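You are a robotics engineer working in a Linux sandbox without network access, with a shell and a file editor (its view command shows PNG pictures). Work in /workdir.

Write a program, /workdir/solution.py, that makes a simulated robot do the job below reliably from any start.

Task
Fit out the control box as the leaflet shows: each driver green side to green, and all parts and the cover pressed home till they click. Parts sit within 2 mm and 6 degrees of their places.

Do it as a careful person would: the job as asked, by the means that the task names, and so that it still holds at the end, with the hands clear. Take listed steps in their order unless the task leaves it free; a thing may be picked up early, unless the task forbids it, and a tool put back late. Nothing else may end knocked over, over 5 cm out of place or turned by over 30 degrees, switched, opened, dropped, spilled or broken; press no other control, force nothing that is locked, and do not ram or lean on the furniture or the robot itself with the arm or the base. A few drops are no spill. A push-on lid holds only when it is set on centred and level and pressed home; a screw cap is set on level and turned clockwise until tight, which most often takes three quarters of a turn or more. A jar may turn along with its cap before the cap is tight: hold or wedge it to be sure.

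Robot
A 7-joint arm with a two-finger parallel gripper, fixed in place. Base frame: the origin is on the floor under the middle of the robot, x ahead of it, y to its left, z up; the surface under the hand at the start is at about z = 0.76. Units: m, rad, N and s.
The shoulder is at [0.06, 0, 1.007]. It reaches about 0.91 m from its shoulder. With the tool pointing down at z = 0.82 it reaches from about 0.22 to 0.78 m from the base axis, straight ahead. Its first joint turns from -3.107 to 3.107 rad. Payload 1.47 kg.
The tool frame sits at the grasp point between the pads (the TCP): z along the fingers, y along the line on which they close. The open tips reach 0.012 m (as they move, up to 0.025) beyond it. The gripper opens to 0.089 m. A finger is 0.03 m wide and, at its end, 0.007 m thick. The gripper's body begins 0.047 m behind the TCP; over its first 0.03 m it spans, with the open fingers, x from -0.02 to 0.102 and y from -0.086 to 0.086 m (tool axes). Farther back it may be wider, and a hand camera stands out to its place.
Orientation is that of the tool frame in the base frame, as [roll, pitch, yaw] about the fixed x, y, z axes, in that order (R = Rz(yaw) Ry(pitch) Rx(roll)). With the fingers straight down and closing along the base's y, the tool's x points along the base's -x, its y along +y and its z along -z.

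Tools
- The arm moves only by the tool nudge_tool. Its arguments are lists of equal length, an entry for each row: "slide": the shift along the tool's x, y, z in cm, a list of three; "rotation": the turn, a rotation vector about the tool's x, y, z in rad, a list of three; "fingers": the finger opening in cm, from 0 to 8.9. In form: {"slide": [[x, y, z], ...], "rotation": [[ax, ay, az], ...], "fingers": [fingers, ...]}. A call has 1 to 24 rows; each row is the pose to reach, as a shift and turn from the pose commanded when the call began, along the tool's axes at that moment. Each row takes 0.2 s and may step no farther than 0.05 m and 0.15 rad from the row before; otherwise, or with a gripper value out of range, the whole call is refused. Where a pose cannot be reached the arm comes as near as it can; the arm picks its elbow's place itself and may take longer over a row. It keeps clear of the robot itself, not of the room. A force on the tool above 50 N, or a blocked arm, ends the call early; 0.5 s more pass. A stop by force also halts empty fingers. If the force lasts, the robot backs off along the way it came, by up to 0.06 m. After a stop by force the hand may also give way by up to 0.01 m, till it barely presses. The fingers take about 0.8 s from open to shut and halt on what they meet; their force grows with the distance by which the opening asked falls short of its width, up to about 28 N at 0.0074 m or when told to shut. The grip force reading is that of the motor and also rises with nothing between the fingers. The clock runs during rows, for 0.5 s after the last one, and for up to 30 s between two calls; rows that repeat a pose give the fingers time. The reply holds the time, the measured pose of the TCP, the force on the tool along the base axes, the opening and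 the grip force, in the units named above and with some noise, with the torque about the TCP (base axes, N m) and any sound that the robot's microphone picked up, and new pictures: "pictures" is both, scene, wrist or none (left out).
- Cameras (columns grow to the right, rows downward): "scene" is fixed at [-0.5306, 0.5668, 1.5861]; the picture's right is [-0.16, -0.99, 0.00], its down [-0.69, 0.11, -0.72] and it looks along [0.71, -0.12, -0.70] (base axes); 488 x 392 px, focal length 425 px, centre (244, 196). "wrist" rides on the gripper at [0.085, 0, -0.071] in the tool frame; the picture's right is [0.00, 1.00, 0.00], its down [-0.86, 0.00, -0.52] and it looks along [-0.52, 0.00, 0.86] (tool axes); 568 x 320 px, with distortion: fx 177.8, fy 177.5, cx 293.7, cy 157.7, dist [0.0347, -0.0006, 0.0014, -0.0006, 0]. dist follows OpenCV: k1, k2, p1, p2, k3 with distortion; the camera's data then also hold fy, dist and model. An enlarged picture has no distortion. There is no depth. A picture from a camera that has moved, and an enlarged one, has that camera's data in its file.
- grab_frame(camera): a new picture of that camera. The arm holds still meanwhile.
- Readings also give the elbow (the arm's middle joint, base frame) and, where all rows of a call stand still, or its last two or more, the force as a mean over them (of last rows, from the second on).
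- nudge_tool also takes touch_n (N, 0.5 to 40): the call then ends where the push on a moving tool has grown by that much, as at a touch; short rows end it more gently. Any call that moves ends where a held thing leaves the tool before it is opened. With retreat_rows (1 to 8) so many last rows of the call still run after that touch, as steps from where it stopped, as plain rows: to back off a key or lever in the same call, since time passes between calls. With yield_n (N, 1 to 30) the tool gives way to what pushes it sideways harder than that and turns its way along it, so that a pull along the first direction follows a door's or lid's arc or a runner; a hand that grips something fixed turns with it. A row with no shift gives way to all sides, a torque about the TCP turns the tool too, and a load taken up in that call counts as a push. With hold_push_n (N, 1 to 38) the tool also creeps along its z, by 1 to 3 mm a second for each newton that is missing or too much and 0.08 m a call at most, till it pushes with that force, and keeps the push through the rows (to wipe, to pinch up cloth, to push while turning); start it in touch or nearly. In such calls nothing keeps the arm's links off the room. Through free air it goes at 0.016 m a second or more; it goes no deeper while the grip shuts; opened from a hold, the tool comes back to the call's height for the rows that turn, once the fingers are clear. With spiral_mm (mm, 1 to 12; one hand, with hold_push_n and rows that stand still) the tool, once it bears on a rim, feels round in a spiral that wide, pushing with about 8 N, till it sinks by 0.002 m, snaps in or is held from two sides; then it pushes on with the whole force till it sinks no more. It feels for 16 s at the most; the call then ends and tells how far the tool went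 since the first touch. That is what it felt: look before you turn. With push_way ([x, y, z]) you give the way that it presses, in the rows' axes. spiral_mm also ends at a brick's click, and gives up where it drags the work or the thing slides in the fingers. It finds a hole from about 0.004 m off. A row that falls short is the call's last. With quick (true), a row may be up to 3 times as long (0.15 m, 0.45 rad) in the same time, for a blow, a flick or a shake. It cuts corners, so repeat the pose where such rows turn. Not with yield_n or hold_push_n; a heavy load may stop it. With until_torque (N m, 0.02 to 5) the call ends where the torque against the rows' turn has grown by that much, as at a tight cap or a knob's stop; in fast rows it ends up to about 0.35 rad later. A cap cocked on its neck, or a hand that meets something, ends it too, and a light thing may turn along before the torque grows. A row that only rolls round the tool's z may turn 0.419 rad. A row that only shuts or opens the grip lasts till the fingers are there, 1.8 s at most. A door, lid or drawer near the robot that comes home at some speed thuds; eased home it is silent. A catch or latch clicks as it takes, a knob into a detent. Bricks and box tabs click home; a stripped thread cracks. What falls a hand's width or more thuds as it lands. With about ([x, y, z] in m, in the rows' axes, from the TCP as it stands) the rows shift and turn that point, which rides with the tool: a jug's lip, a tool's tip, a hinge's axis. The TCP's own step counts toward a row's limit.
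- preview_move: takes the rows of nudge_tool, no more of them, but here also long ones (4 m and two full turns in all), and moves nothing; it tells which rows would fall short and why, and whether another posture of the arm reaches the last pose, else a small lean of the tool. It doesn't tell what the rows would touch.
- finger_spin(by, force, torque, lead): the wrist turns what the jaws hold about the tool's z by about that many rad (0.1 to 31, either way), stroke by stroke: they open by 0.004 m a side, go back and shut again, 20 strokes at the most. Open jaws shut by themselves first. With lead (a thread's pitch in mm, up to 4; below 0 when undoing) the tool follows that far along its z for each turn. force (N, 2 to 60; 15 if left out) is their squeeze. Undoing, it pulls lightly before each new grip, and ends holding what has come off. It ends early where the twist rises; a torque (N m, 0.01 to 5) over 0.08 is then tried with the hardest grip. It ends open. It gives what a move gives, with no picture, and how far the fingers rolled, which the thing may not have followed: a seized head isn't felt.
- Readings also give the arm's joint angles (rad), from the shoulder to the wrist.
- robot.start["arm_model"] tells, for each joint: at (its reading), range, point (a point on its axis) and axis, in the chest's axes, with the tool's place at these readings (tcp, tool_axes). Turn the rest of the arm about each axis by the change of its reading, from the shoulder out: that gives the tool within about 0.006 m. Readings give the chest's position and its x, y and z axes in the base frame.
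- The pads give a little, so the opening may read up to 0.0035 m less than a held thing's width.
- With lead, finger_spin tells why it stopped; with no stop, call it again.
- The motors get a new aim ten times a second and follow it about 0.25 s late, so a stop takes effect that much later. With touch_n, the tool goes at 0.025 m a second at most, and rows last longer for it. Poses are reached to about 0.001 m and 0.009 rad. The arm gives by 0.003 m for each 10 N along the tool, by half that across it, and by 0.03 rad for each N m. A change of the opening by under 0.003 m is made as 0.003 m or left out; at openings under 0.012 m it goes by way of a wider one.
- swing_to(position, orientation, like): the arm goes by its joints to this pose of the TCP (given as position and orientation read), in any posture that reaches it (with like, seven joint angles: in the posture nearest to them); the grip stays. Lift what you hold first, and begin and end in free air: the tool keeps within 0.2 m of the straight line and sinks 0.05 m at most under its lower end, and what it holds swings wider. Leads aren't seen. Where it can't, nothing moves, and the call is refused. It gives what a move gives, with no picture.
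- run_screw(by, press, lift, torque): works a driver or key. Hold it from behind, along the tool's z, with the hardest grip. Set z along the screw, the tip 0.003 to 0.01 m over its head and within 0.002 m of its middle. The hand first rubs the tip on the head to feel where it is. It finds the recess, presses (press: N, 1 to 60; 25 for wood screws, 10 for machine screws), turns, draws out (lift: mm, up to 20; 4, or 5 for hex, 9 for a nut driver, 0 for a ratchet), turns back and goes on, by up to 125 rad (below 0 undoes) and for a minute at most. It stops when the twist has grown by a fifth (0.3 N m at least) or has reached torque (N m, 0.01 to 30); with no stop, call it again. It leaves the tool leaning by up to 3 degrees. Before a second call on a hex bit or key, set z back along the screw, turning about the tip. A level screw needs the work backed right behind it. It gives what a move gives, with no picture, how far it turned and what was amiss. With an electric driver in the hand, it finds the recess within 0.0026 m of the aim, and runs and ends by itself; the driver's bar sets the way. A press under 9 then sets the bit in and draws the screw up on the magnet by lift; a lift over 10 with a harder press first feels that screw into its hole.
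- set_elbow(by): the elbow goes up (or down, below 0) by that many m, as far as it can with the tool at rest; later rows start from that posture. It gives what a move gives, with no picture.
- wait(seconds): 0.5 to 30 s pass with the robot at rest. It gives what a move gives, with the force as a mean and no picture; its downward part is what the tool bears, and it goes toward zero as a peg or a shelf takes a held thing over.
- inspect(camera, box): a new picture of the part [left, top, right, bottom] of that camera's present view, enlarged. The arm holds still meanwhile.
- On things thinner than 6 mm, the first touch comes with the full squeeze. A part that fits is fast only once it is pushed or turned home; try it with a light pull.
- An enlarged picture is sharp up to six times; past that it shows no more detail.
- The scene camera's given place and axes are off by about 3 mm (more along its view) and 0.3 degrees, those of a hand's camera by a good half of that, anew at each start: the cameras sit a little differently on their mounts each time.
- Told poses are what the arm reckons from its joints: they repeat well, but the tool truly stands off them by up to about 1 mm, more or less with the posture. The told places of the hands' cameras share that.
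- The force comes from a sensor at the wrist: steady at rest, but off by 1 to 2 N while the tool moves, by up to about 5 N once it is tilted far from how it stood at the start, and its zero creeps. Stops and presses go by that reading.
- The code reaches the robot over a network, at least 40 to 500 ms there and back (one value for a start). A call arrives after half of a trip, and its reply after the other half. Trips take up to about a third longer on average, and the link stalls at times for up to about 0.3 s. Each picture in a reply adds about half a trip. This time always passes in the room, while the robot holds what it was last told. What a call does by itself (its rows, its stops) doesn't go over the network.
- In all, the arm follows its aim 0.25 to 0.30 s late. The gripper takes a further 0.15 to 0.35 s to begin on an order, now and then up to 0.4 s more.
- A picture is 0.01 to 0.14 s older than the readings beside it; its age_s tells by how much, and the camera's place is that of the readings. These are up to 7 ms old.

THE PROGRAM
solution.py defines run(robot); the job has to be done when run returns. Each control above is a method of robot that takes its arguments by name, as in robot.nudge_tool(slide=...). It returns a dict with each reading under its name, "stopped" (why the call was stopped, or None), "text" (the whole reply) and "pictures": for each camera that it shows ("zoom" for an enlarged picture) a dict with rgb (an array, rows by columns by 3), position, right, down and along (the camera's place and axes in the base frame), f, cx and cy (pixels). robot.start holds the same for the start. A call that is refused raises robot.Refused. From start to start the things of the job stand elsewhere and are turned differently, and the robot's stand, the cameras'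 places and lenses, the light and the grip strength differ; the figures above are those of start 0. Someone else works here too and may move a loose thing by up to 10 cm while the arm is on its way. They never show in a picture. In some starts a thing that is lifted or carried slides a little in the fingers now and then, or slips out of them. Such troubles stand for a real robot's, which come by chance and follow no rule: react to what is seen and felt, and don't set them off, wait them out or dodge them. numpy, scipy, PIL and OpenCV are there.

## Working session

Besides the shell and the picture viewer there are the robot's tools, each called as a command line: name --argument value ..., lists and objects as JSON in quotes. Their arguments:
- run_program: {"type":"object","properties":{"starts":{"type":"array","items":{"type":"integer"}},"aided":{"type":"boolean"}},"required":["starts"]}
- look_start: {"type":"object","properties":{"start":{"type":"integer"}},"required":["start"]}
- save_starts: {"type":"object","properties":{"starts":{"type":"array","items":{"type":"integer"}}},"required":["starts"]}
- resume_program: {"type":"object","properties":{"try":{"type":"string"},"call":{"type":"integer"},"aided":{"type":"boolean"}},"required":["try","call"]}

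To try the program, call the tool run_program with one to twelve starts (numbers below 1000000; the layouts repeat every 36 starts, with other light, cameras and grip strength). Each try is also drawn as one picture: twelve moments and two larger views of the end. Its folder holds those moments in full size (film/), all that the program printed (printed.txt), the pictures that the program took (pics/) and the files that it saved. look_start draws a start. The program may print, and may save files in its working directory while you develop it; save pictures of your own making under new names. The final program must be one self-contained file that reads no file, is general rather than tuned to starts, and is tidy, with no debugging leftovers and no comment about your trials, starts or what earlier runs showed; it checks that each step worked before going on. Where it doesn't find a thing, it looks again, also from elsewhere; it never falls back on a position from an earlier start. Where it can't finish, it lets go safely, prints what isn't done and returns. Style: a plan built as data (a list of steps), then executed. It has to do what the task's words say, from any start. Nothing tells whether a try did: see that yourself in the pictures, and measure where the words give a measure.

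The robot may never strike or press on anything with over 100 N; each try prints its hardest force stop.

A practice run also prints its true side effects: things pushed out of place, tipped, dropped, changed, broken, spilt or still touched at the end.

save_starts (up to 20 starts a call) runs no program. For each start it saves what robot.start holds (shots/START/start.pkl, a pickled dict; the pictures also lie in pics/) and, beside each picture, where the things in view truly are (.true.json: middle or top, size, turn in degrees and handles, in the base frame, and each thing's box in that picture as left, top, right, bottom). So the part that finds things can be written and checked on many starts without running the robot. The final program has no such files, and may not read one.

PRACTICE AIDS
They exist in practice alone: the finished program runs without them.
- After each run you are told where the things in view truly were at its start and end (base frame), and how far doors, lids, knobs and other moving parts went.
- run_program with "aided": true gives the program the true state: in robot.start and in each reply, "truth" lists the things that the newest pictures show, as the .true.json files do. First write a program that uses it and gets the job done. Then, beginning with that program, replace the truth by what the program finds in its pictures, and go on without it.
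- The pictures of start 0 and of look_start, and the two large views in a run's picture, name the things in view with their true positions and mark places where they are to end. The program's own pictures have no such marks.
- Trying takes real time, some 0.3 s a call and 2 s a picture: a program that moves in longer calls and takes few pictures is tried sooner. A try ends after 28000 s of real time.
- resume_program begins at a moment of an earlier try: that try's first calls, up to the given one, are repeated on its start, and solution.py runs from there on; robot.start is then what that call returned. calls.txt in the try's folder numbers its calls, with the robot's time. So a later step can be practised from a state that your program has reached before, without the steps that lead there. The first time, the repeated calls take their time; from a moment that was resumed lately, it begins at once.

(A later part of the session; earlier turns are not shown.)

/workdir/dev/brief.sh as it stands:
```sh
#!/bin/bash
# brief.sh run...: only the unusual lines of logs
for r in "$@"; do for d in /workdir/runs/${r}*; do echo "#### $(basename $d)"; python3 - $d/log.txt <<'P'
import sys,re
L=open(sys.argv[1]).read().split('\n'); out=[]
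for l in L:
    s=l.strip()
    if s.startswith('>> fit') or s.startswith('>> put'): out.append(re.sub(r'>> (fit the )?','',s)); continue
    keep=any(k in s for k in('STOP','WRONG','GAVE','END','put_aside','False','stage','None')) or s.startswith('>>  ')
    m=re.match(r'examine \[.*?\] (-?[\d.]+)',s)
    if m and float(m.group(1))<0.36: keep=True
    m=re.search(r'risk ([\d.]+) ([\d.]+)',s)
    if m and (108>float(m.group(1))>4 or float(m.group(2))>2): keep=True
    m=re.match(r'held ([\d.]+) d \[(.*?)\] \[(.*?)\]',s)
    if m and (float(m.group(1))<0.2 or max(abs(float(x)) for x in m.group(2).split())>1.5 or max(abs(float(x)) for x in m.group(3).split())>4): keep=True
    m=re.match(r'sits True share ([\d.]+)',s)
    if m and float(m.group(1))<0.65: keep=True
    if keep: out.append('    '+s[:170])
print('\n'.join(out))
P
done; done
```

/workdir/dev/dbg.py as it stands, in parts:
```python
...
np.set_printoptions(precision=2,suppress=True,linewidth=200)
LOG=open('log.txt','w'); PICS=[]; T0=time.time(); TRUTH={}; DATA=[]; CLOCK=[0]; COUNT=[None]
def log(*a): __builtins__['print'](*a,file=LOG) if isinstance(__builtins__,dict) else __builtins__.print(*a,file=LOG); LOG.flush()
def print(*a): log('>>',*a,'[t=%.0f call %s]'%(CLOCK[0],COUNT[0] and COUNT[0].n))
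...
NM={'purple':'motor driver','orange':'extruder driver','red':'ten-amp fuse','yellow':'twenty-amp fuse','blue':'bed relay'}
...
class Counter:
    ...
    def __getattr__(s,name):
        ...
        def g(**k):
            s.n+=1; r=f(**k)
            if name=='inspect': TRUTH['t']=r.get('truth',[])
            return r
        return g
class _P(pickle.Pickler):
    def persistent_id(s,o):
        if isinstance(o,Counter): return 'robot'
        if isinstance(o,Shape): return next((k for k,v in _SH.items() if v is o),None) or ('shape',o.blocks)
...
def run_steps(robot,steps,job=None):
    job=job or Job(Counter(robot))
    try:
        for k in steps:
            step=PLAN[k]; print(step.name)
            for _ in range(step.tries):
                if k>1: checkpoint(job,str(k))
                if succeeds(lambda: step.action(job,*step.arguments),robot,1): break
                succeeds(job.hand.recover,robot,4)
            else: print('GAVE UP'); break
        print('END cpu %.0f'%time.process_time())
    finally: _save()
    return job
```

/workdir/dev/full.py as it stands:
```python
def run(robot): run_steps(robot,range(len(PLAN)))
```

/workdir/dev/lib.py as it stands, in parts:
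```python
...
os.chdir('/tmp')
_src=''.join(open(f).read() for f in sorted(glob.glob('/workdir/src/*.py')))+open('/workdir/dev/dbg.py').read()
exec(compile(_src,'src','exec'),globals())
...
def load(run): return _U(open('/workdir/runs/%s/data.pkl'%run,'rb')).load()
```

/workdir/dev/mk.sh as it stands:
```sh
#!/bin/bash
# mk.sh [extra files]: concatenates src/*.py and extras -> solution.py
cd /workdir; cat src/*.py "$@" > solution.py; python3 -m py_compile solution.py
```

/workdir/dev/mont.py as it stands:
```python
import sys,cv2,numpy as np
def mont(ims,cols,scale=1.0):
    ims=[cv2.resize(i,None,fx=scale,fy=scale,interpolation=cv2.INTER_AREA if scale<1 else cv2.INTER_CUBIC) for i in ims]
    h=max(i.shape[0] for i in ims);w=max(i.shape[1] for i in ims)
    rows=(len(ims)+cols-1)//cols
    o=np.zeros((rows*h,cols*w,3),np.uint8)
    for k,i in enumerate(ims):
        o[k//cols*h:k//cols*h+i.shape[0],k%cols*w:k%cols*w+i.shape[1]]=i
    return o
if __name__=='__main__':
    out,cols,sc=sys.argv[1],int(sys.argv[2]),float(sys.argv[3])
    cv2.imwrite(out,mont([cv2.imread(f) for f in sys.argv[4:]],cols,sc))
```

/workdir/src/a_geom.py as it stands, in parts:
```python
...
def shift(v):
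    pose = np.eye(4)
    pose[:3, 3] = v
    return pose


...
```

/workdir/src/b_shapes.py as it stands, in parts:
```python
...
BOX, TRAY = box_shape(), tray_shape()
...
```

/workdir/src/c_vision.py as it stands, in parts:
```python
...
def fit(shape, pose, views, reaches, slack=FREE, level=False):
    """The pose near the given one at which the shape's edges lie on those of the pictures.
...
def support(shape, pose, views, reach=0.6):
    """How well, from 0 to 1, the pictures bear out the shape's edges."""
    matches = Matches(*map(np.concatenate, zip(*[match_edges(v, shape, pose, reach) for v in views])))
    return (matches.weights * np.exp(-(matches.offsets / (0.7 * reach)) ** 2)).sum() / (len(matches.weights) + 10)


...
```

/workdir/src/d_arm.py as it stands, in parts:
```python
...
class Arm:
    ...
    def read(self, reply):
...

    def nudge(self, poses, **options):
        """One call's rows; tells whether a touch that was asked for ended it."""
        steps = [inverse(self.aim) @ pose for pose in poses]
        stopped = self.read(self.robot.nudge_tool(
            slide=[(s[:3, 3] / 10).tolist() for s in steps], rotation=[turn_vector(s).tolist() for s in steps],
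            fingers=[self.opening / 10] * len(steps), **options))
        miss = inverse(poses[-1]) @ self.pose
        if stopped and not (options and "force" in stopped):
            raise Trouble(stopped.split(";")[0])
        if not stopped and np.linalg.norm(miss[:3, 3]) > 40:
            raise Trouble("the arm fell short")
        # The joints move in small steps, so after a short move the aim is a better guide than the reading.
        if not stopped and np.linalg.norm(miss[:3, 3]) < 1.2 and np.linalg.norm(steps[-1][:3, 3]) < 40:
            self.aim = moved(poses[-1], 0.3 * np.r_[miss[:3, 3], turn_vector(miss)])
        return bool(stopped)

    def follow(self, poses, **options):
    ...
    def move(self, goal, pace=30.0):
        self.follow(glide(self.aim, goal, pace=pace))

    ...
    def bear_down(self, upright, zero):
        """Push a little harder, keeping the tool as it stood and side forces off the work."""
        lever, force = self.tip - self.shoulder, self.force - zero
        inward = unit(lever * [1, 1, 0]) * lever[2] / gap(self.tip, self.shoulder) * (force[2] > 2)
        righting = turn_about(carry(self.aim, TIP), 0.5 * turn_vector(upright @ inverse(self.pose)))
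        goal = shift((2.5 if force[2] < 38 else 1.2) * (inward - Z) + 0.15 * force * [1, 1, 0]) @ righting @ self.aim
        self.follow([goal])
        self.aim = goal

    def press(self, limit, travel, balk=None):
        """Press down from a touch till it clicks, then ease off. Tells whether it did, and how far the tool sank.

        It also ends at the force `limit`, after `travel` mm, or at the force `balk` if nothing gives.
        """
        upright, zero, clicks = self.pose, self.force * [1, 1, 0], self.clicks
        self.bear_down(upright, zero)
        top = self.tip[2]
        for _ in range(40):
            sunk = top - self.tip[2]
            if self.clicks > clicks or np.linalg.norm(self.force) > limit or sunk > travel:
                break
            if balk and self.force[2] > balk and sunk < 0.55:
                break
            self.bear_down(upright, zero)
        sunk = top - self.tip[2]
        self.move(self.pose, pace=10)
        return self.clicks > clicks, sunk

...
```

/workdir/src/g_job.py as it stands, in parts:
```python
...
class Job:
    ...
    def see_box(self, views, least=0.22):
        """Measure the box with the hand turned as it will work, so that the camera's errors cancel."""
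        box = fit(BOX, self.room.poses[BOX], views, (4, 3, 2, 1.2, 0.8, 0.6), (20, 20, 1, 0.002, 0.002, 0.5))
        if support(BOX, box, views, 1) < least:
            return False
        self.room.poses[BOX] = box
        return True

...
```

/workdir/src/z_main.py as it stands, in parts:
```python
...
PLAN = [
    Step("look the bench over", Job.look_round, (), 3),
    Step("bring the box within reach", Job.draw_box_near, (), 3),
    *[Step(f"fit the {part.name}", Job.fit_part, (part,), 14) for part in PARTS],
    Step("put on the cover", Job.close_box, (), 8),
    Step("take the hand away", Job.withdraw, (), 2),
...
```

View /workdir/runs/021_start1/ov0.png

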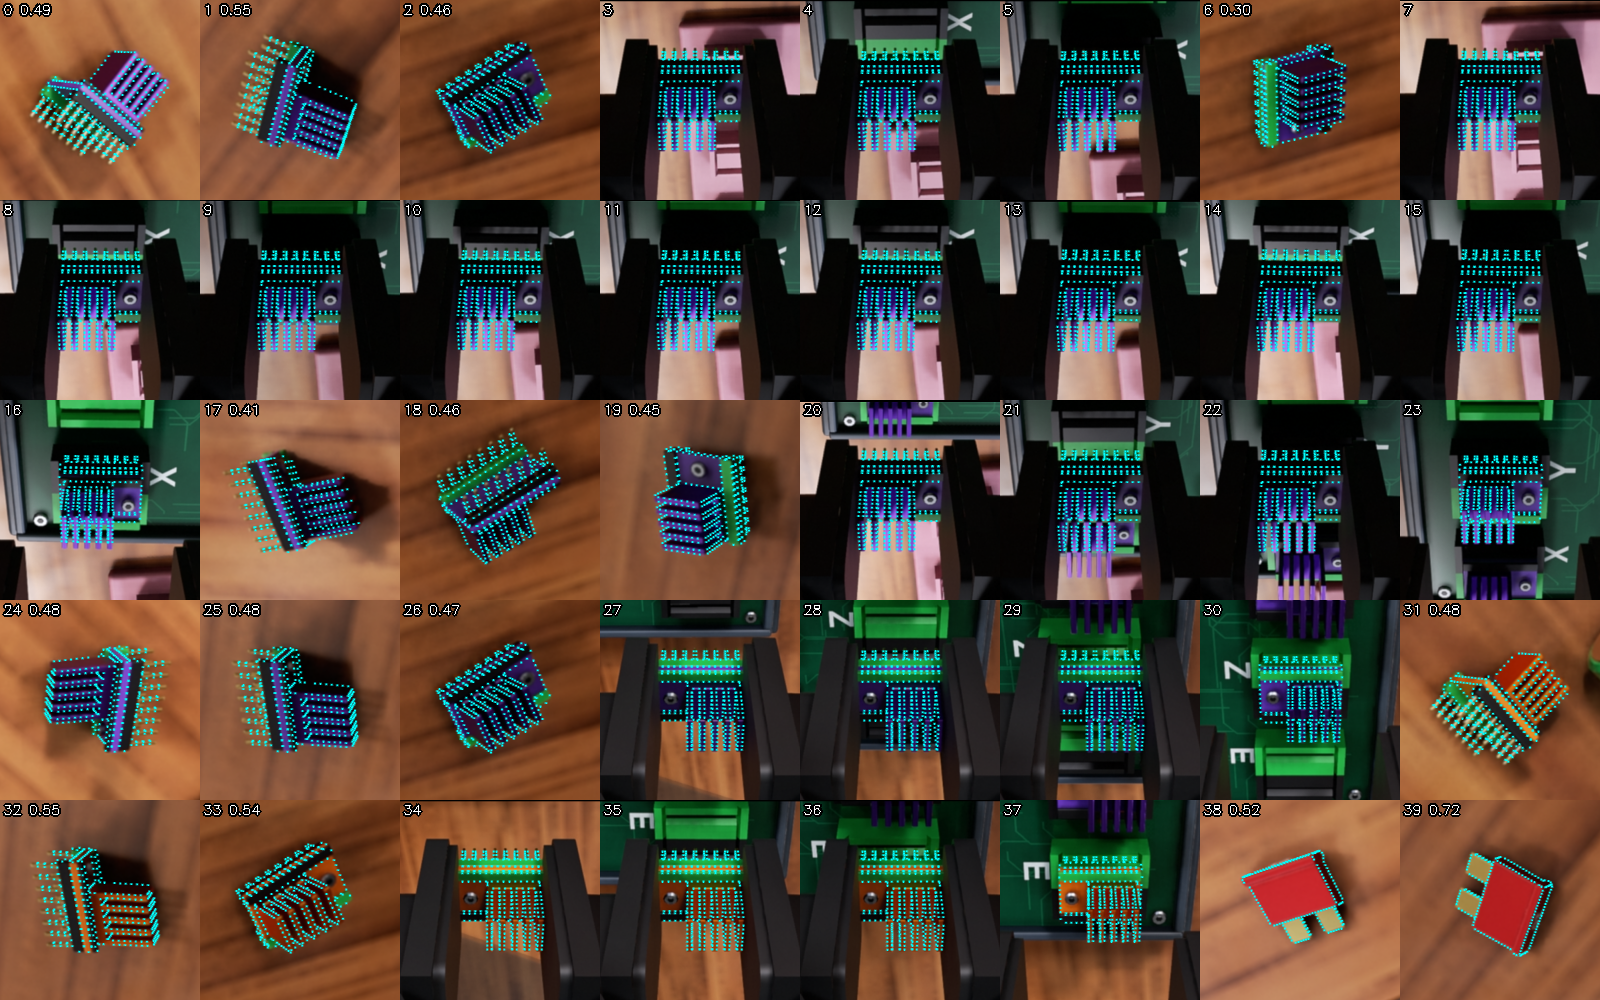

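```bash
cd /workdir; ls -l --time-style=full-iso ck | tail -22 | awk '{print $7,$9}' | sort; ls runs/021_start1/pics/*.png | wc -l; head -c 1500 runs/021_start1/calls.txt; du -sh runs ck; df -h /workdir | tail -1
```

```text
19:34:19.340476656 30934_34_coverheld.pkl
19:34:32.680477143 82098_45_cover.pkl
19:34:48.076477706 82098_56_coverheld.pkl
19:42:25.172494413 86005_23_2.pkl
19:42:27.520494498 69684_23_2.pkl
19:44:51.192499750 86005_93_3.pkl
19:45:18.356500742 69684_98_2.pkl
19:47:56.016506505 86005_167_4.pkl
19:48:49.256508451 69684_183_3.pkl
19:51:42.680514789 86005_271_5.pkl
19:51:57.592515334 69684_254_4.pkl
19:54:25.564520742 86005_341_6.pkl
19:54:57.876521923 69684_324_5.pkl
19:56:30.360525304 86005_400_7.pkl
19:57:51.552528271 69684_394_6.pkl
19:58:16.388529179 86005_456_8.pkl
19:59:50.560532621 69684_450_7.pkl
20:00:12.972533440 86005_516_9.pkl
20:01:06.408535393 86005_543_10.pkl
20:02:06.416537586 69684_509_8.pkl
20:04:34.104542984 69684_571_9.pkl
20:05:39.040545357 69684_598_10.pkl
150
1 2.3 s nudge_tool
2 4.7 s nudge_tool
3 8.8 s nudge_tool
4 12.8 s nudge_tool
5 13.9 s set_elbow
6 14.3 s inspect
7 17.5 s nudge_tool
8 17.9 s inspect
9 18.3 s inspect
10 18.8 s inspect
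11 22.6 s nudge_tool
12 23.0 s inspect
13 23.5 s inspect
14 24.0 s inspect
15 28.7 s nudge_tool
16 29.1 s inspect
17 29.5 s inspect
18 33.5 s nudge_tool
19 33.8 s inspect
20 34.3 s inspect
21 38.1 s nudge_tool
22 38.5 s inspect
23 38.9 s inspect
24 43.3 s nudge_tool
25 43.6 s inspect
26 44.1 s inspect
27 44.6 s inspect
28 47.2 s nudge_tool
29 47.6 s inspect
30 53.6 s nudge_tool
31 55.4 s nudge_tool
32 59.4 s nudge_tool
33 61.6 s nudge_tool
34 65.7 s nudge_tool
35 69.9 s nudge_tool
36 72.9 s nudge_tool
37 74.8 s nudge_tool
38 76.7 s nudge_tool
39 80.8 s nudge_tool
40 82.9 s nudge_tool
41 83.2 s inspect
42 83.7 s inspect
43 84.2 s inspect
44 86.9 s nudge_tool
45 87.2 s inspect
46 94.1 s nudge_tool
47 97.8 s nudge_tool
48 99.5 s nudge_tool
49 103.3 s nudge_tool
50 104.9 s nudge_tool
51 107.0 s nudge_tool
52 108.7 s nudge_tool
53 112.3 s nudge_tool
54 113.5 s set_elbow
55 115.8 s nudge_tool
56 118.6 s nudge_tool
57 120.8 s nudge_tool
58 122.6 s nudge_tool
59 126.5 s nudge_tool
60 126.8 s inspect
61 127.3 s inspect
62 127.9 s inspect
63 130.5 s nudge_tool
64 130.8 s inspect
65 137.1 s nudge_tool
66 138.8 s nudge_tool
67 142.9 s nudge_tool
68 145.2 s nudge_tool
69 149.3 s nudge_tool
70 152.6 s nudge_tool
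71 153.0 s inspect
72 154.1 s inspect
73 156.2 s nudge_tool
74 157.9 s nudge_tool
75 158.2 s insp1.2G	runs
242M	ck
/dev/vda        252G  2.9G   79G   4% /
```

```bash
cd /workdir; cat > dev/ed.py <<'E'
def sub(f,a,b,n=1):
    f='/workdir/src/'+f if '/' not in f else f
    s=open(f).read(); assert s.count(a)==n,(f,a,s.count(a))
    open(f,'w').write(s.replace(a,b))
def between(f,a,b,new):
    f='/workdir/src/'+f if '/' not in f else f
    s=open(f).read(); i=s.index(a); j=s.index(b,i+1) if b else len(s)
    open(f,'w').write(s[:i]+new+s[j:])
E
python3 - <<'E'
exec(open('/workdir/dev/ed.py').read())
sub('d_arm.py','''    def nudge(self, poses, **options):
        """One call's rows; tells whether a touch that was asked for ended it."""''','''    def nudge(self, poses, pressing=False, **options):
        """One call's rows; tells whether a force that was to be expected ended it."""''')
sub('d_arm.py','if stopped and not (options and "force" in stopped):','if stopped and not ((pressing or options) and "force" in stopped):')
sub('d_arm.py','''        self.follow([goal])
        self.aim = goal
''','''        stopped = self.follow([goal], pressing=True)
        self.aim = self.pose if stopped else goal
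        return stopped
''')
sub('d_arm.py','"""Push a little harder, keeping the tool as it stood and side forces off the work."""','"""Push a little harder, with the tool as it stood and no side force; tells whether the force limit ended it."""')
between('d_arm.py','        self.bear_down(upright, zero)\n        top','        self.move(self.pose, pace=10)','''        stopped, top = self.bear_down(upright, zero), self.tip[2]
        for _ in range(40):
            sunk = top - self.tip[2]
            if stopped or self.clicks > clicks or np.linalg.norm(self.force) > limit or sunk > travel:
                break
            if balk and self.force[2] > balk and sunk < 0.55:
                break
            stopped = self.bear_down(upright, zero)
        sunk = top - self.tip[2]
''')
sub('g_job.py','''        box = fit(BOX, self.room.poses[BOX], views, (4, 3, 2, 1.2, 0.8, 0.6), (20, 20, 1, 0.002, 0.002, 0.5))
''','''        boxes = [fit(BOX, self.room.poses[BOX] @ shift(offset), views, (3, 2, 1.2, 0.8, 0.6), (20, 20, 1, 0.002, 0.002, 0.5))
                 for offset in (0 * X, 3 * X, -3 * X, 3 * Y, -3 * Y)]
        box = max(boxes, key=lambda pose: support(BOX, pose, views, 1))
''')
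sub('/workdir/dev/dbg.py',"            if name=='inspect': TRUTH['t']=r.get('truth',[])","""            if name=='inspect':
                TRUTH['t']=r.get('truth',[])
                for t in TRUTH['t']:
                    if t['name'] in ('motor driver','lithium cell') or 'centre' not in t: continue
                    c=np.array(t['centre'])*1000; o=TRUTH.get(t['name']); TRUTH[t['name']]=c
                    if o is not None and np.linalg.norm(c-o)>2.5 and t['name']!=NM.get(CUR[0]): log('     MOVED',t['name'],o,'->',c,'call',s.n)""")
sub('/workdir/dev/dbg.py',"COUNT=[None]","COUNT=[None]; CUR=[None]")
sub('/workdir/dev/dbg.py',"step=PLAN[k]; print(step.name)","step=PLAN[k]; print(step.name); CUR[0]=step.arguments and step.arguments[0].colour")
E
sed -i "s/'STOP','WRONG'/'STOP','MOVED','WRONG'/" dev/brief.sh
bash dev/mk.sh dev/dbg.py dev/full.py
```

```text
(no output)
```

run_program --starts '[2,0,10,4]' --aided true

```text
start 2: the program ran to its end; ended at 807 s after 479 calls; force stops 0; side effects: none; picture: runs/022_start2/film.png
truly, at the start (base frame, m): control box middle [0.611, 0.025, 0.774], turned 75.0 degrees; motor driver middle [0.477, 0.246, 0.767], turned -27.0 degrees; motor driver middle [0.659, 0.267, 0.767], turned -96.0 degrees; motor driver middle [0.69, 0.193, 0.767], turned -14.0 degrees; extruder driver middle [0.509, 0.32, 0.767], turned 17.0 degrees; ten-amp fuse middle [0.529, 0.136, 0.762], turned -22.0 degrees; twenty-amp fuse middle [0.592, 0.213, 0.767], turned 71.0 degrees; bed relay middle [0.477, 0.068, 0.768], turned -152.0 degrees; fan cover middle [0.567, -0.178, 0.789], turned 102.0 degrees
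truly, at the end (base frame, m): control box middle [0.611, 0.025, 0.774], turned 75.0 degrees; motor driver middle [0.575, -0.012, 0.793], turned 76.0 degrees; motor driver middle [0.583, 0.017, 0.793], turned 75.0 degrees; motor driver middle [0.59, 0.045, 0.793], turned 75.0 degrees; extruder driver middle [0.598, 0.075, 0.792], turned 75.0 degrees; ten-amp fuse middle [0.619, -0.024, 0.79], turned 75.0 degrees; twenty-amp fuse middle [0.593, 0.216, 0.767], turned 71.0 degrees; bed relay middle [0.477, 0.068, 0.768], turned -152.0 degrees; fan cover middle [0.567, -0.178, 0.789], turned 102.0 degrees; antistatic holder middle [0.592, 0.24, 0.766], turned -90.0 degrees; driver board middle [0.755, 0.24, 0.764], turned -82.0 degrees; lithium cell middle [0.748, 0.119, 0.769], turned -85.0 degrees; flux brush middle [0.715, 0.04, 0.769], turned -90.0 degrees; control box leaflet middle [0.583, 0.625, 0.893], turned -85.0 degrees; plywood tag middle [0.845, 0.23, 0.762], turned -96.0 degrees; lithium cell middle [0.811, 0.109, 0.769], turned -85.0 degrees
truly, parts that move: test cradle clamp turns from 0 (shut) to 105 (open) degrees: 105 at the start, 105 to 105 on the way, 105 at the end; soldering station power switch turns from -12 (shut) to 12 (open) degrees: -12 at the start, -12 to -12 on the way, -12 at the end; soldering station heat dial turns from 0 (shut) to 180 (open) degrees: 0 at the start, 0 to 0 on the way, 0 at the end

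start 0: the program ran to its end; ended at 954 s after 536 calls; force stops 0; side effects: none; picture: runs/022_start0/film.png
truly, at the start (base frame, m): control box middle [0.481, 0.289, 0.774], turned -41.0 degrees; motor driver middle [0.391, 0.234, 0.767], turned 50.0 degrees; motor driver middle [0.159, 0.446, 0.767], turned 176.0 degrees; motor driver middle [0.563, 0.233, 0.767], turned 171.0 degrees; extruder driver middle [0.354, 0.297, 0.767], turned 59.0 degrees; ten-amp fuse middle [0.47, 0.438, 0.762], turned 22.0 degrees; bed relay middle [0.362, 0.533, 0.768], turned 76.0 degrees; fan cover middle [0.644, 0.138, 0.789], turned 122.0 degrees; flux brush middle [0.548, 0.393, 0.769], turned -45.0 degrees; sensor board middle [0.739, 0.23, 0.764], turned -40.0 degrees; test cradle clamp middle [0.631, 0.43, 0.847], turned to 105.0 degrees (shut 0.0, open 105.0); tweezers middle [0.817, 0.131, 0.763], turned 43.0 degrees; test cradle middle [0.682, 0.386, 0.776], turned -45.0 degrees
truly, at the end (base frame, m): control box middle [0.481, 0.289, 0.774], turned -41.0 degrees; motor driver middle [0.463, 0.337, 0.793], turned -41.0 degrees; motor driver middle [0.508, 0.298, 0.793], turned -41.0 degrees; motor driver middle [0.486, 0.317, 0.793], turned -41.0 degrees; extruder driver middle [0.531, 0.279, 0.793], turned -40.0 degrees; ten-amp fuse middle [0.433, 0.302, 0.79], turned -41.0 degrees; bed relay middle [0.479, 0.263, 0.797], turned 140.0 degrees; fan cover middle [0.481, 0.289, 0.806], turned 139.0 degrees; flux brush middle [0.548, 0.393, 0.769], turned -45.0 degrees; test cradle clamp middle [0.631, 0.43, 0.847], turned to 105.0 degrees (shut 0.0, open 105.0); lithium cell middle [0.515, 0.472, 0.769], turned -40.0 degrees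; test cradle middle [0.682, 0.386, 0.776], turned -45.0 degrees; antistatic holder middle [0.319, 0.447, 0.766], turned -45.0 degrees; lithium cell middle [0.566, 0.509, 0.769], turned -40.0 degrees; black test lead middle [0.679, 0.469, 0.775]; sensor board middle [0.739, 0.23, 0.764], turned -40.0 degrees
truly, parts that move: test cradle clamp turns from 0 (shut) to 105 (open) degrees: 105 at the start, 105 to 105 on the way, 105 at the end; bench power supply volts dial turns from 0 (shut) to 270 (open) degrees: 0 at the start, 0 to 0 on the way, 0 at the end; reflow hot plate power switch turns from -12 (shut) to 12 (open) degrees: -12 at the start, -12 to -12 on the way, -12 at the end

start 10: the program ran to its end; ended at 750 s after 441 calls; force stops 0; side effects: none; picture: runs/022_start10/film.png
truly, at the start (base frame, m): control box middle [0.75, -0.023, 0.774], turned -101.0 degrees; motor driver middle [0.629, 0.015, 0.767], turned -77.0 degrees; motor driver middle [0.65, 0.242, 0.767], turned -141.0 degrees; motor driver middle [0.654, 0.104, 0.767], turned -26.0 degrees; extruder driver middle [0.735, 0.087, 0.772], turned 29.0 degrees; twenty-amp fuse middle [0.643, -0.098, 0.762], turned 135.0 degrees; bed relay middle [0.843, 0.103, 0.768], turned -149.0 degrees; fan cover middle [0.716, -0.225, 0.789], turned -107.0 degrees
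truly, at the end (base frame, m): control box middle [0.719, -0.022, 0.774], turned -101.0 degrees; motor driver middle [0.747, -0.012, 0.792], turned -101.0 degrees; motor driver middle [0.741, -0.042, 0.792], turned -101.0 degrees; motor driver middle [0.752, 0.017, 0.792], turned -101.0 degrees; extruder driver middle [0.735, -0.071, 0.793], turned -101.0 degrees; ten-amp fuse middle [0.874, -0.129, 0.762], turned -107.0 degrees; bed relay middle [0.843, 0.103, 0.768], turned -149.0 degrees; fan cover middle [0.716, -0.225, 0.789], turned -107.0 degrees; flux brush middle [0.865, -0.01, 0.769], turned -90.0 degrees; test cradle clamp middle [0.95, -0.043, 0.847], turned to 105.0 degrees (shut 0.0, open 105.0); lithium cell middle [0.898, 0.069, 0.769], turned -85.0 degrees; test cradle middle [0.955, -0.11, 0.776], turned -90.0 degrees; lithium cell middle [0.961, 0.059, 0.769], turned -85.0 degrees; black test lead middle [1.012, -0.049, 0.775]; antistatic holder middle [0.755, 0.17, 0.766], turned -91.0 degrees; bench power supply volts dial middle [1.044, -0.088, 0.822], turned to 0.0 degrees (shut 0.0, open 270.0)
truly, parts that move: test cradle clamp turns from 0 (shut) to 105 (open) degrees: 105 at the start, 105 to 105 on the way, 105 at the end; bench power supply volts dial turns from 0 (shut) to 270 (open) degrees: 0 at the start, 0 to 0 on the way, 0 at the end

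start 4: the program ran to its end; ended at 1232 s after 676 calls; force stops 0; side effects: none; picture: runs/022_start4/film.png
truly, at the start (base frame, m): control box middle [0.708, -0.085, 0.774], turned 0.0 degrees; motor driver middle [0.683, 0.192, 0.772], turned 137.0 degrees; motor driver middle [0.647, 0.087, 0.771], turned -61.0 degrees; motor driver middle [0.781, 0.151, 0.767], turned -114.0 degrees; extruder driver middle [0.63, -0.005, 0.767], turned -100.0 degrees; ten-amp fuse middle [0.588, -0.15, 0.762], turned -169.0 degrees; twenty-amp fuse middle [0.587, 0.177, 0.762], turned 51.0 degrees; bed relay middle [0.715, 0.011, 0.768], turned 13.0 degrees; fan cover middle [0.713, -0.294, 0.789], turned 99.0 degrees
truly, at the end (base frame, m): control box middle [0.707, -0.085, 0.774], turned 0.0 degrees; motor driver middle [0.723, -0.061, 0.793], turned 0.0 degrees; motor driver middle [0.663, -0.06, 0.793], turned 0.0 degrees; motor driver middle [0.693, -0.06, 0.792], turned 0.0 degrees; extruder driver middle [0.752, -0.061, 0.793], turned -1.0 degrees; ten-amp fuse middle [0.662, -0.106, 0.79], turned 0.0 degrees; twenty-amp fuse middle [0.69, -0.106, 0.79], turned -1.0 degrees; bed relay middle [0.723, -0.107, 0.797], turned 180.0 degrees; fan cover middle [0.717, -0.293, 0.789], turned 94.0 degrees; sensor board middle [0.835, -0.26, 0.764], turned -85.0 degrees; tweezers middle [0.82, -0.385, 0.763], turned -2.0 degrees; blinker board middle [0.9, -0.28, 0.764], turned -102.0 degrees; spliced lead middle [0.86, -0.45, 0.764], turned -80.0 degrees; test cradle middle [0.905, -0.11, 0.776], turned -90.0 degrees; wire reel middle [0.97, -0.38, 0.774], turned -90.0 degrees; red test lead middle [0.961, -0.171, 0.775]
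truly, parts that move: test cradle clamp turns from 0 (shut) to 105 (open) degrees: 105 at the start, 105 to 105 on the way, 105 at the end; soldering station power switch turns from -12 (shut) to 12 (open) degrees: -12 at the start, -12 to -12 on the way, -12 at the end; soldering station heat dial turns from 0 (shut) to 180 (open) degrees: 0 at the start, 0 to 0 on the way, 0 at the end; reflow hot plate power switch turns from -12 (shut) to 12 (open) degrees: -12 at the start, -12 to -12 on the way, -12 at the end; bench power supply power switch turns from -12 (shut) to 12 (open) degrees: -12 at the start, -12 to -12 on the way, -12 at the end; reflow hot plate start button slides from 0 (shut) to 3 (open) mm: -0 at the start, -0 to -0 on the way, -0 at the end
```

```bash
cd /workdir; dev/brief.sh 022 | awk '{k=$0; gsub(/\[t=.*/,"",k); if(!(k in s)||k !~ />>/) print; s[k]=1}' | cut -c1-160
```

```text
#### 022_start0
    stage [717. -75. 760.] head 0.94 edge [277. 277. 760.] cover [646. 142. 760.] box [481. 289. 760.] mount [ 1.3 -0.9  3.6]
X driver [t=32 call 23]
    MOVED wire reel [965. 188. 774.] -> [919. 241. 774.] call 41
    MOVED wire reel [919. 241. 774.] -> [965. 188. 774.] call 42
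    MOVED wire reel [965. 188. 774.] -> [919. 241. 774.] call 42
    MOVED wire reel [919. 241. 774.] -> [965. 188. 774.] call 43
    MOVED wire reel [965. 188. 774.] -> [919. 241. 774.] call 43
    MOVED wire reel [919. 241. 774.] -> [965. 188. 774.] call 45
    MOVED wire reel [965. 188. 774.] -> [919. 241. 774.] call 61
    MOVED wire reel [919. 241. 774.] -> [965. 188. 774.] call 62
    MOVED wire reel [965. 188. 774.] -> [919. 241. 774.] call 62
    MOVED wire reel [919. 241. 774.] -> [965. 188. 774.] call 63
    MOVED wire reel [965. 188. 774.] -> [919. 241. 774.] call 63
    MOVED wire reel [919. 241. 774.] -> [965. 188. 774.] call 65
Y driver [t=162 call 94]
    MOVED wire reel [965. 188. 774.] -> [919. 241. 774.] call 111
    MOVED wire reel [919. 241. 774.] -> [965. 188. 774.] call 112
    MOVED wire reel [965. 188. 774.] -> [919. 241. 774.] call 112
    MOVED wire reel [919. 241. 774.] -> [965. 188. 774.] call 113
    MOVED wire reel [965. 188. 774.] -> [919. 241. 774.] call 113
    MOVED wire reel [919. 241. 774.] -> [965. 188. 774.] call 131
    MOVED wire reel [965. 188. 774.] -> [919. 241. 774.] call 131
    MOVED wire reel [919. 241. 774.] -> [965. 188. 774.] call 132
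    MOVED wire reel [965. 188. 774.] -> [919. 241. 774.] call 132
    MOVED wire reel [919. 241. 774.] -> [965. 188. 774.] call 133
    MOVED wire reel [965. 188. 774.] -> [919. 241. 774.] call 133
    MOVED wire reel [919. 241. 774.] -> [965. 188. 774.] call 135
Z driver [t=288 call 163]
    MOVED wire reel [965. 188. 774.] -> [919. 241. 774.] call 182
    MOVED wire reel [919. 241. 774.] -> [965. 188. 774.] call 183
    MOVED wire reel [965. 188. 774.] -> [919. 241. 774.] call 183
    MOVED wire reel [919. 241. 774.] -> [965. 188. 774.] call 184
    MOVED wire reel [965. 188. 774.] -> [919. 241. 774.] call 184
    MOVED wire reel [919. 241. 774.] -> [965. 188. 774.] call 186
    MOVED wire reel [965. 188. 774.] -> [919. 241. 774.] call 202
    MOVED wire reel [919. 241. 774.] -> [965. 188. 774.] call 203
    MOVED wire reel [965. 188. 774.] -> [919. 241. 774.] call 203
    MOVED wire reel [919. 241. 774.] -> [965. 188. 774.] call 204
    MOVED wire reel [965. 188. 774.] -> [919. 241. 774.] call 204
    MOVED wire reel [919. 241. 774.] -> [965. 188. 774.] call 206
extruder driver [t=424 call 236]
    MOVED wire reel [965. 188. 774.] -> [919. 241. 774.] call 254
    MOVED wire reel [919. 241. 774.] -> [965. 188. 774.] call 255
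    MOVED wire reel [965. 188. 774.] -> [919. 241. 774.] call 255
    MOVED wire reel [919. 241. 774.] -> [965. 188. 774.] call 256
    MOVED wire reel [965. 188. 774.] -> [919. 241. 774.] call 256
    MOVED wire reel [919. 241. 774.] -> [965. 188. 774.] call 274
    MOVED wire reel [965. 188. 774.] -> [919. 241. 774.] call 274
    MOVED wire reel [919. 241. 774.] -> [965. 188. 774.] call 275
    MOVED wire reel [965. 188. 774.] -> [919. 241. 774.] call 275
    MOVED wire reel [919. 241. 774.] -> [965. 188. 774.] call 276
    MOVED wire reel [965. 188. 774.] -> [919. 241. 774.] call 276
    MOVED wire reel [919. 241. 774.] -> [965. 188. 774.] call 278
10 A fuse [t=562 call 309]
    MOVED wire reel [965. 188. 774.] -> [919. 241. 774.] call 327
    MOVED wire reel [919. 241. 774.] -> [965. 188. 774.] call 328
    MOVED wire reel [965. 188. 774.] -> [919. 241. 774.] call 328
    MOVED wire reel [919. 241. 774.] -> [965. 188. 774.] call 329
    MOVED wire reel [965. 188. 774.] -> [919. 241. 774.] call 329
20 A fuse [t=655 call 365]
    grasp tip [339. 575. 761.] z [ 0.  0. -1.] open 29/19 cov 0.69 strain 0.2 risk 0.1 7.0
    >>   the fingers came down on something [t=678 call 377]
    grasp tip [328. 580. 761.] z [ 0.  0. -1.] open 29/19 cov 0.68 strain 0.2 risk 1.0 8.0
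    grasp tip [346. 572. 761.] z [ 0.  0. -1.] open 29/19 cov 0.46 strain 0.2 risk 0.0 6.4
    MOVED wire reel [919. 241. 774.] -> [965. 188. 774.] call 413
    MOVED wire reel [965. 188. 774.] -> [919. 241. 774.] call 413
    MOVED wire reel [919. 241. 774.] -> [965. 188. 774.] call 414
    MOVED wire reel [965. 188. 774.] -> [919. 241. 774.] call 414
    MOVED wire reel [919. 241. 774.] -> [965. 188. 774.] call 415
    MOVED wire reel [965. 188. 774.] -> [919. 241. 774.] call 415
bed relay [t=809 call 451]
    MOVED wire reel [919. 241. 774.] -> [965. 188. 774.] call 471
    MOVED wire reel [965. 188. 774.] -> [919. 241. 774.] call 471
    MOVED wire reel [919. 241. 774.] -> [965. 188. 774.] call 472
    MOVED wire reel [965. 188. 774.] -> [919. 241. 774.] call 472
    MOVED wire reel [919. 241. 774.] -> [965. 188. 774.] call 473
    MOVED wire reel [965. 188. 774.] -> [919. 241. 774.] call 473
    held 0.58 d [-1.8 -0.3 -1.7] [-0.1 -2.6 -0. ] pic 44
put on the cover [t=911 call 508]
    MOVED fan cover [644. 138. 789.] -> [480. 289. 854.] call 521
    MOVED fan cover [480. 289. 854.] -> [480. 287. 815.] call 524
    >> END cpu 84 [t=954 call 536]
#### 022_start10
    stage [642. 180. 760.] head -0.90 edge [592.   0. 760.] cover [ 717. -225.  760.] box [749. -23. 760.] mount [-0.3  2.1 -1. ]
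    MOVED control box [750. -23. 774.] -> [719. -22. 774.] call 33
X driver [t=68 call 45]
Y driver [t=198 call 116]
Z driver [t=329 call 187]
extruder driver [t=472 call 260]
10 A fuse [t=600 call 329]
    >>   out of reach [t=607 call 335]
    >> GAVE UP [t=750 call 441]
    >> END cpu 92 [t=750 call 441]
#### 022_start2
    stage [ 506. -400.  760.] head 0.30 edge [444.   0. 760.] cover [ 569. -178.  760.] box [610.  24. 760.] mount [ 0.5  2.  -0.9]
X driver [t=30 call 23]
    MOVED wire reel [ 865. -400.  774.] -> [ 870. -330.  774.] call 42
    MOVED wire reel [ 870. -330.  774.] -> [ 865. -400.  774.] call 43
    MOVED wire reel [ 865. -400.  774.] -> [ 870. -330.  774.] call 43
    MOVED wire reel [ 870. -330.  774.] -> [ 865. -400.  774.] call 44
    MOVED wire reel [ 865. -400.  774.] -> [ 870. -330.  774.] call 44
    MOVED wire reel [ 870. -330.  774.] -> [ 865. -400.  774.] call 46
    MOVED wire reel [ 865. -400.  774.] -> [ 870. -330.  774.] call 61
    MOVED wire reel [ 870. -330.  774.] -> [ 865. -400.  774.] call 62
    MOVED wire reel [ 865. -400.  774.] -> [ 870. -330.  774.] call 62
    MOVED wire reel [ 870. -330.  774.] -> [ 865. -400.  774.] call 63
    MOVED wire reel [ 865. -400.  774.] -> [ 870. -330.  774.] call 63
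    MOVED wire reel [ 870. -330.  774.] -> [ 865. -400.  774.] call 65
Y driver [t=155 call 91]
    MOVED wire reel [ 865. -400.  774.] -> [ 870. -330.  774.] call 110
    MOVED wire reel [ 870. -330.  774.] -> [ 865. -400.  774.] call 111
    MOVED wire reel [ 865. -400.  774.] -> [ 870. -330.  774.] call 111
    MOVED wire reel [ 870. -330.  774.] -> [ 865. -400.  774.] call 112
    MOVED wire reel [ 865. -400.  774.] -> [ 870. -330.  774.] call 112
    MOVED wire reel [ 870. -330.  774.] -> [ 865. -400.  774.] call 114
    MOVED wire reel [ 865. -400.  774.] -> [ 870. -330.  774.] call 129
    MOVED wire reel [ 870. -330.  774.] -> [ 865. -400.  774.] call 130
    MOVED wire reel [ 865. -400.  774.] -> [ 870. -330.  774.] call 130
    MOVED wire reel [ 870. -330.  774.] -> [ 865. -400.  774.] call 131
    MOVED wire reel [ 865. -400.  774.] -> [ 870. -330.  774.] call 131
    MOVED wire reel [ 870. -330.  774.] -> [ 865. -400.  774.] call 133
Z driver [t=281 call 159]
    MOVED wire reel [ 865. -400.  774.] -> [ 870. -330.  774.] call 178
    MOVED wire reel [ 870. -330.  774.] -> [ 865. -400.  774.] call 179
    MOVED wire reel [ 865. -400.  774.] -> [ 870. -330.  774.] call 179
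    MOVED wire reel [ 870. -330.  774.] -> [ 865. -400.  774.] call 180
    MOVED wire reel [ 865. -400.  774.] -> [ 870. -330.  774.] call 180
    MOVED wire reel [ 870. -330.  774.] -> [ 865. -400.  774.] call 182
    MOVED wire reel [ 865. -400.  774.] -> [ 870. -330.  774.] call 197
    MOVED wire reel [ 870. -330.  774.] -> [ 865. -400.  774.] call 198
    MOVED wire reel [ 865. -400.  774.] -> [ 870. -330.  774.] call 198
    MOVED wire reel [ 870. -330.  774.] -> [ 865. -400.  774.] call 199
    MOVED wire reel [ 865. -400.  774.] -> [ 870. -330.  774.] call 199
    MOVED wire reel [ 870. -330.  774.] -> [ 865. -400.  774.] call 201
extruder driver [t=408 call 229]
    MOVED wire reel [ 865. -400.  774.] -> [ 870. -330.  774.] call 249
    MOVED wire reel [ 870. -330.  774.] -> [ 865. -400.  774.] call 250
    MOVED wire reel [ 865. -400.  774.] -> [ 870. -330.  774.] call 250
    MOVED wire reel [ 870. -330.  774.] -> [ 865. -400.  774.] call 251
    MOVED wire reel [ 865. -400.  774.] -> [ 870. -330.  774.] call 251
    MOVED wire reel [ 870. -330.  774.] -> [ 865. -400.  774.] call 268
    MOVED wire reel [ 865. -400.  774.] -> [ 870. -330.  774.] call 268
    MOVED wire reel [ 870. -330.  774.] -> [ 865. -400.  774.] call 269
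    MOVED wire reel [ 865. -400.  774.] -> [ 870. -330.  774.] call 269
    MOVED wire reel [ 870. -330.  774.] -> [ 865. -400.  774.] call 270
    MOVED wire reel [ 865. -400.  774.] -> [ 870. -330.  774.] call 270
    held 0.12 d [ 0.  -0.1 -0.1] [-0.1 -0.2 -0. ] pic 25
    held 0.12 d [ 0.1  0.  -0.1] [ 0.  -0.1 -0. ] pic 26
10 A fuse [t=546 call 303]
    MOVED wire reel [ 870. -330.  774.] -> [ 865. -400.  774.] call 322
    MOVED wire reel [ 865. -400.  774.] -> [ 870. -330.  774.] call 322
    MOVED wire reel [ 870. -330.  774.] -> [ 865. -400.  774.] call 323
    MOVED wire reel [ 865. -400.  774.] -> [ 870. -330.  774.] call 323
    MOVED wire reel [ 870. -330.  774.] -> [ 865. -400.  774.] call 324
    MOVED wire reel [ 865. -400.  774.] -> [ 870. -330.  774.] call 324
20 A fuse [t=638 call 358]
    grasp tip [587. 198. 770.] z [-0.1  -0.28 -0.96] open 24/19 cov 0.29 strain 0.1 risk 9.3 0.0
    >>   the fingers have no room [t=665 call 376]
    grasp tip [585. 215. 767.] z [-0.02 -0.06 -1.  ] open 23/18 cov 0.35 strain 0.0 risk 32.5 0.0
    >>   the fingers don't hold it as they should [t=690 call 389]
    >> END cpu 100 [t=807 call 479]
#### 022_start4
    stage [594. 280. 760.] head -0.75 edge [544.   0. 760.] cover [ 716. -296.  760.] box [707. -85. 760.] mount [-0.6  1.9  2.3]
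X driver [t=31 call 23]
    grasp tip [604. 279. 766.] z [ 0.  0. -1.] open 30/20 cov 0.74 strain 0.2 risk 0.0 3.0
Y driver [t=163 call 94]
    grasp tip [604. 280. 766.] z [ 0.  0. -1.] open 30/20 cov 0.74 strain 0.2 risk 0.0 3.0
Z driver [t=297 call 165]
    MOVED wire reel [ 970. -380.  774.] -> [ 965. -450.  774.] call 171
    examine [ 882. -296.  768.] 0.08 [ 885. -299.  765.] tilt 0 head 77 err 307.2,0 pic 14
    MOVED wire reel [ 965. -450.  774.] -> [ 970. -380.  774.] call 181
    examine [ 915. -265.  768.] 0.06 [ 916. -264.  768.] tilt 16 head 175 err 301.3,16 pic 15
    examine [ 891. -257.  768.] 0.10 [ 898. -272.  768.] tilt 102 head 168 err 290.7,102 pic 16
    examine [589. 284. 767.] 0.00   pic 18
    grasp tip [604. 280. 766.] z [ 0.  0. -1.] open 30/20 cov 0.74 strain 0.2 risk 0.0 3.0
extruder driver [t=536 call 297]
    grasp tip [604. 280. 766.] z [ 0.  0. -1.] open 30/20 cov 0.74 strain 0.2 risk 0.0 4.0
10 A fuse [t=683 call 373]
20 A fuse [t=785 call 432]
bed relay [t=880 call 488]
put on the cover [t=976 call 546]
    >>   the arm fell short [t=1001 call 558]
    put_aside
    put_aside
    put_aside
    put_aside
    put_aside
    put_aside
    put_aside
    put_aside
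    >> END cpu 101 [t=1232 call 676]
```

```bash
cd /workdir; python3 - <<'E'
exec(open('/workdir/dev/ed.py').read())
sub('/workdir/dev/dbg.py',"if t['name'] in ('motor driver','lithium cell') or 'centre' not in t: continue","if t['name'] not in ('extruder driver','ten-amp fuse','twenty-amp fuse','bed relay','control box','antistatic holder')+('fan cover',)*bool(CUR[0]): continue")
E
sed -i 's/    if keep: out/    if keep and "wire reel" not in s: out/' dev/brief.sh
sed -n '/put on the cover/,$p' runs/022_start4/log.txt | grep -v reel | head -16; sed -n '/20 A fuse/,$p' runs/022_start2/log.txt | grep -v reel | head -20;  sed -n '/20 A fuse/,/relay/p' runs/022_start0/log.txt | grep -v reel | head -20
python3 - <<'E'
import json,glob,numpy as np
for s in range(20):
    T={}
    for f in glob.glob(f'/workdir/shots/{s}/pics/*.true.json'):
        J=json.load(open(f)); J=J if isinstance(J,list) else J.get('things',J)
        for t in J:
            if t['name'] in('motor driver','extruder driver','ten-amp fuse','twenty-amp fuse','bed relay','fan cover','control box'): T[t['name'],tuple(t['centre'])]=t
    print(s,' '.join('%s:%d'%(k[0].split()[0][:4],1000*np.hypot(k[1][0]-.06,k[1][1])) for k in sorted(T)))
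E
```

```text
>> put on the cover [t=976 call 546]
== ck 33897_546
  located [ 713. -294.  760.] tilt 0 head 99 ([0.713, -0.294, 0.789], 99.0) sup 0.58 pic 51
   grasp tip [ 713. -294.  803.] z [ 0. -0. -1.] open 54/40 cov 1.00 strain 2.5 risk 108.0 0.0
   gripped w 40.0 held [-0.4  0.1 68.1]
>>   the arm fell short [t=1001 call 558]
   put_aside
== ck 33897_563
  located [ 713. -293.  760.] tilt 0 head 99 ([0.713, -0.293, 0.789], 99.0) sup 0.58 pic 52
   grasp tip [ 713. -293.  803.] z [ 0. -0. -1.] open 54/40 cov 1.00 strain 2.5 risk 108.0 0.0
   gripped w 40.0 held [-0.5  0.1 68.2]
>>   the arm fell short [t=1032 call 574]
   put_aside
== ck 33897_579
  located [ 713. -294.  760.] tilt 0 head 99 ([0.713, -0.294, 0.789], 99.0) sup 0.58 pic 53
   grasp tip [ 713. -294.  803.] z [ 0. -0. -1.] open 54/40 cov 1.00 strain 2.5 risk 108.0 0.0
>> fit the 20 A fuse [t=638 call 358]
== ck 81245_358
  examine [592. 209. 773.] 0.59 [593. 215. 767.] tilt 86 head -109 err 0.9,-1 pic 34
   grasp tip [587. 198. 770.] z [-0.1  -0.28 -0.96] open 24/19 cov 0.29 strain 0.1 risk 9.3 0.0
>>   the fingers came down on something [t=656 call 368]
== ck 81245_370
  examine [592. 212. 767.] 0.66 [593. 216. 767.] tilt 86 head -109 err 0.6,-1 pic 35
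>>   the fingers have no room [t=665 call 376]
== ck 81245_378
  examine [592. 212. 767.] 0.60 [593. 216. 767.] tilt 86 head -109 err 0.4,-1 pic 36
   grasp tip [585. 215. 767.] z [-0.02 -0.06 -1.  ] open 23/18 cov 0.35 strain 0.0 risk 32.5 0.0
>>   the fingers don't hold it as they should [t=690 call 389]
== ck 81245_391
  examine [592. 213. 767.] 0.62 [592. 212. 767.] tilt 86 head 72 err 0.8,-1 pic 37
>>   the fingers have no room [t=699 call 397]
== ck 81245_399
  examine [593. 215. 767.] 0.62 [592. 212. 767.] tilt 86 head 72 err 0.7,-1 pic 38
>>   the fingers have no room [t=709 call 405]
== ck 81245_407
  examine [593. 215. 767.] 0.59 [592. 212. 767.] tilt 86 head 72 err 0.9,-1 pic 39
>> fit the 20 A fuse [t=655 call 365]
== ck 44999_365
  examine [337. 574. 768.] 0.67 [341. 574. 762.] tilt 86 head 157 err 0.4,-1 pic 34
   grasp tip [339. 575. 761.] z [ 0.  0. -1.] open 29/19 cov 0.69 strain 0.2 risk 0.1 7.0
>>   the fingers came down on something [t=678 call 377]
== ck 44999_379
  examine [338. 575. 762.] 0.61 [341. 574. 762.] tilt 86 head 157 err 0.5,-1 pic 35
   grasp tip [328. 580. 761.] z [ 0.  0. -1.] open 29/19 cov 0.68 strain 0.2 risk 1.0 8.0
>>   the fingers came down on something [t=705 call 391]
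== ck 44999_393
  examine [338. 575. 762.] 0.63 [341. 574. 762.] tilt 86 head 157 err 0.4,-1 pic 36
   grasp tip [346. 572. 761.] z [ 0.  0. -1.] open 29/19 cov 0.46 strain 0.2 risk 0.0 6.4
   gripped w 18.4 held [-5.6 -0.  23.6]
  examine [715. -78. 762.] 0.85 [717. -74. 762.] tilt 86 head -126 err 0.5,-1 pic 37
   gripped w 19.2 held [-12.1   0.   30.8]
   held 0.42 d [ 0.2 -0.5 -0.6] [-0.1 -0.3 -0.1] pic 38
   box True 0.37 d [-0.   0.  -0.2] [ 0. -0. -0.]
   box True 0.33 d [ 0.1 -0.2  0.2] [ 0.  -0.  -0.1]
   held 0.39 d [-0.  -0.1 -0.2] [-0.  -0.1  0. ] pic 39
   held 0.43 d [-0.2  0.1  0.1] [-0.1 -0.6 -0.1] pic 40
0 bed:612 cont:510 extr:417 fan:600 moto:456 moto:405 moto:554 ten-:599
1 bed:707 cont:554 extr:691 fan:530 moto:446 moto:507 moto:703 ten-:414 twen:438
2 bed:422 cont:551 extr:551 fan:537 moto:484 moto:655 moto:658 ten-:488 twen:573
3 bed:507 cont:614 extr:714 fan:566 moto:553 moto:706 moto:719 ten-:687 twen:460
4 bed:655 cont:653 extr:570 fan:716 moto:593 moto:651 moto:736 ten-:548 twen:555
5 bed:691 cont:565 extr:755 fan:541 moto:564 moto:565 moto:619 ten-:707 twen:522
6 bed:640 cont:466 extr:489 fan:458 moto:464 moto:590 moto:609 ten-:539 twen:454
7 bed:531 cont:480 extr:482 fan:549 moto:540 moto:595 moto:675 ten-:585 twen:446
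8 bed:635 cont:591 extr:705 fan:673 moto:541 moto:700 moto:708 ten-:575 twen:548
9 bed:654 cont:605 extr:500 fan:687 moto:477 moto:532 moto:714 ten-:518 twen:701
10 bed:789 cont:690 extr:680 fan:693 moto:569 moto:637 moto:603 twen:591
11 bed:613 cont:529 extr:431 fan:530 moto:550 moto:712 moto:655 ten-:672 twen:543
12 bed:473 cont:550 extr:583 fan:600 moto:465 moto:534 moto:647 ten-:640 twen:427
13 bed:435 cont:550 extr:484 fan:594 moto:472 moto:461 moto:708 ten-:658 twen:560
14 bed:515 cont:610 extr:573 fan:615 moto:467 moto:491 moto:697 ten-:516 twen:549
15 bed:515 cont:547 extr:658 fan:550 moto:526 moto:561 moto:621 ten-:409 twen:667
16 bed:457 cont:502 extr:597 fan:541 moto:380 moto:563 moto:653 ten-:582 twen:435
17 bed:667 cont:537 extr:549 fan:674 moto:482 moto:613 moto:638 ten-:483 twen:680
18 bed:608 cont:521 extr:502 fan:528 moto:463 moto:576 moto:653 ten-:439 twen:364
19 bed:571 cont:673 extr:588 fan:708 moto:529 moto:718 moto:752 ten-:544 twen:716
```

```bash
cd /workdir; cat > dev/pics.py <<'E'
import sys,cv2,numpy as np
# pics.py run:idx ... -> /tmp/m.png
ims=[]
for a in sys.argv[1:]:
    r,i=a.split(':'); P=np.load('/workdir/runs/%s/ov.npy'%r)
    lo,hi=(i.split('-')*2)[:2]; ims+=list(P[int(lo):int(hi)+1])
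ims+=[0*ims[0]]*(-len(ims)%6)
cv2.imwrite('/tmp/m.png',np.concatenate([np.concatenate(ims[i:i+6],1) for i in range(0,len(ims),6)]))
E
ls runs/022_start2/pics/*.png | sed -n '88,100p' | xargs -n1 basename | tr '\n' ' '; ls runs/022_start10/pics/*.png | sed -n '80,92p' | xargs -n1 basename | tr '\n' ' '; ls runs/022_start0/pics/*.png | sed -n '88,110p' | xargs -n1 basename | tr '\n' ' '
```

```text
350_zoom.png 351_zoom.png 352_zoom.png 354_zoom.png 367_zoom.png 368_zoom.png 369_zoom.png 371_zoom.png 383_zoom.png 384_zoom.png 387_zoom.png 388_zoom.png 391_zoom.png 303_zoom.png 304_zoom.png 306_zoom.png 319_zoom.png 320_zoom.png 321_zoom.png 323_zoom.png 340_zoom.png 341_zoom.png 342_zoom.png 344_zoom.png 350_zoom.png 351_zoom.png 353_zoom.png 354_zoom.png 355_zoom.png 357_zoom.png 370_zoom.png 371_zoom.png 372_zoom.png 374_zoom.png 387_zoom.png 388_zoom.png 391_zoom.png 392_zoom.png 395_zoom.png 410_zoom.png 413_zoom.png 414_zoom.png 415_zoom.png 417_zoom.png 428_zoom.png 429_zoom.png 430_zoom.png 432_zoom.png 443_zoom.png 
```

```bash
cd /workdir; python3 dev/mont.py /tmp/m.png 2 1 runs/022_start2/pics/{368,371,383,391}_zoom.png runs/022_start0/pics/{370,371,374,387}_zoom.png; ls runs/022_start2/pics | grep png | sed -n '92,106p' | tr '\n' ' '
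```

```text
367_zoom.png 368_zoom.png 369_zoom.png 371_zoom.png 383_zoom.png 384_zoom.png 387_zoom.png 388_zoom.png 391_zoom.png 405_zoom.png 407_zoom.png 408_zoom.png 409_zoom.png 411_zoom.png 420_zoom.png 
```

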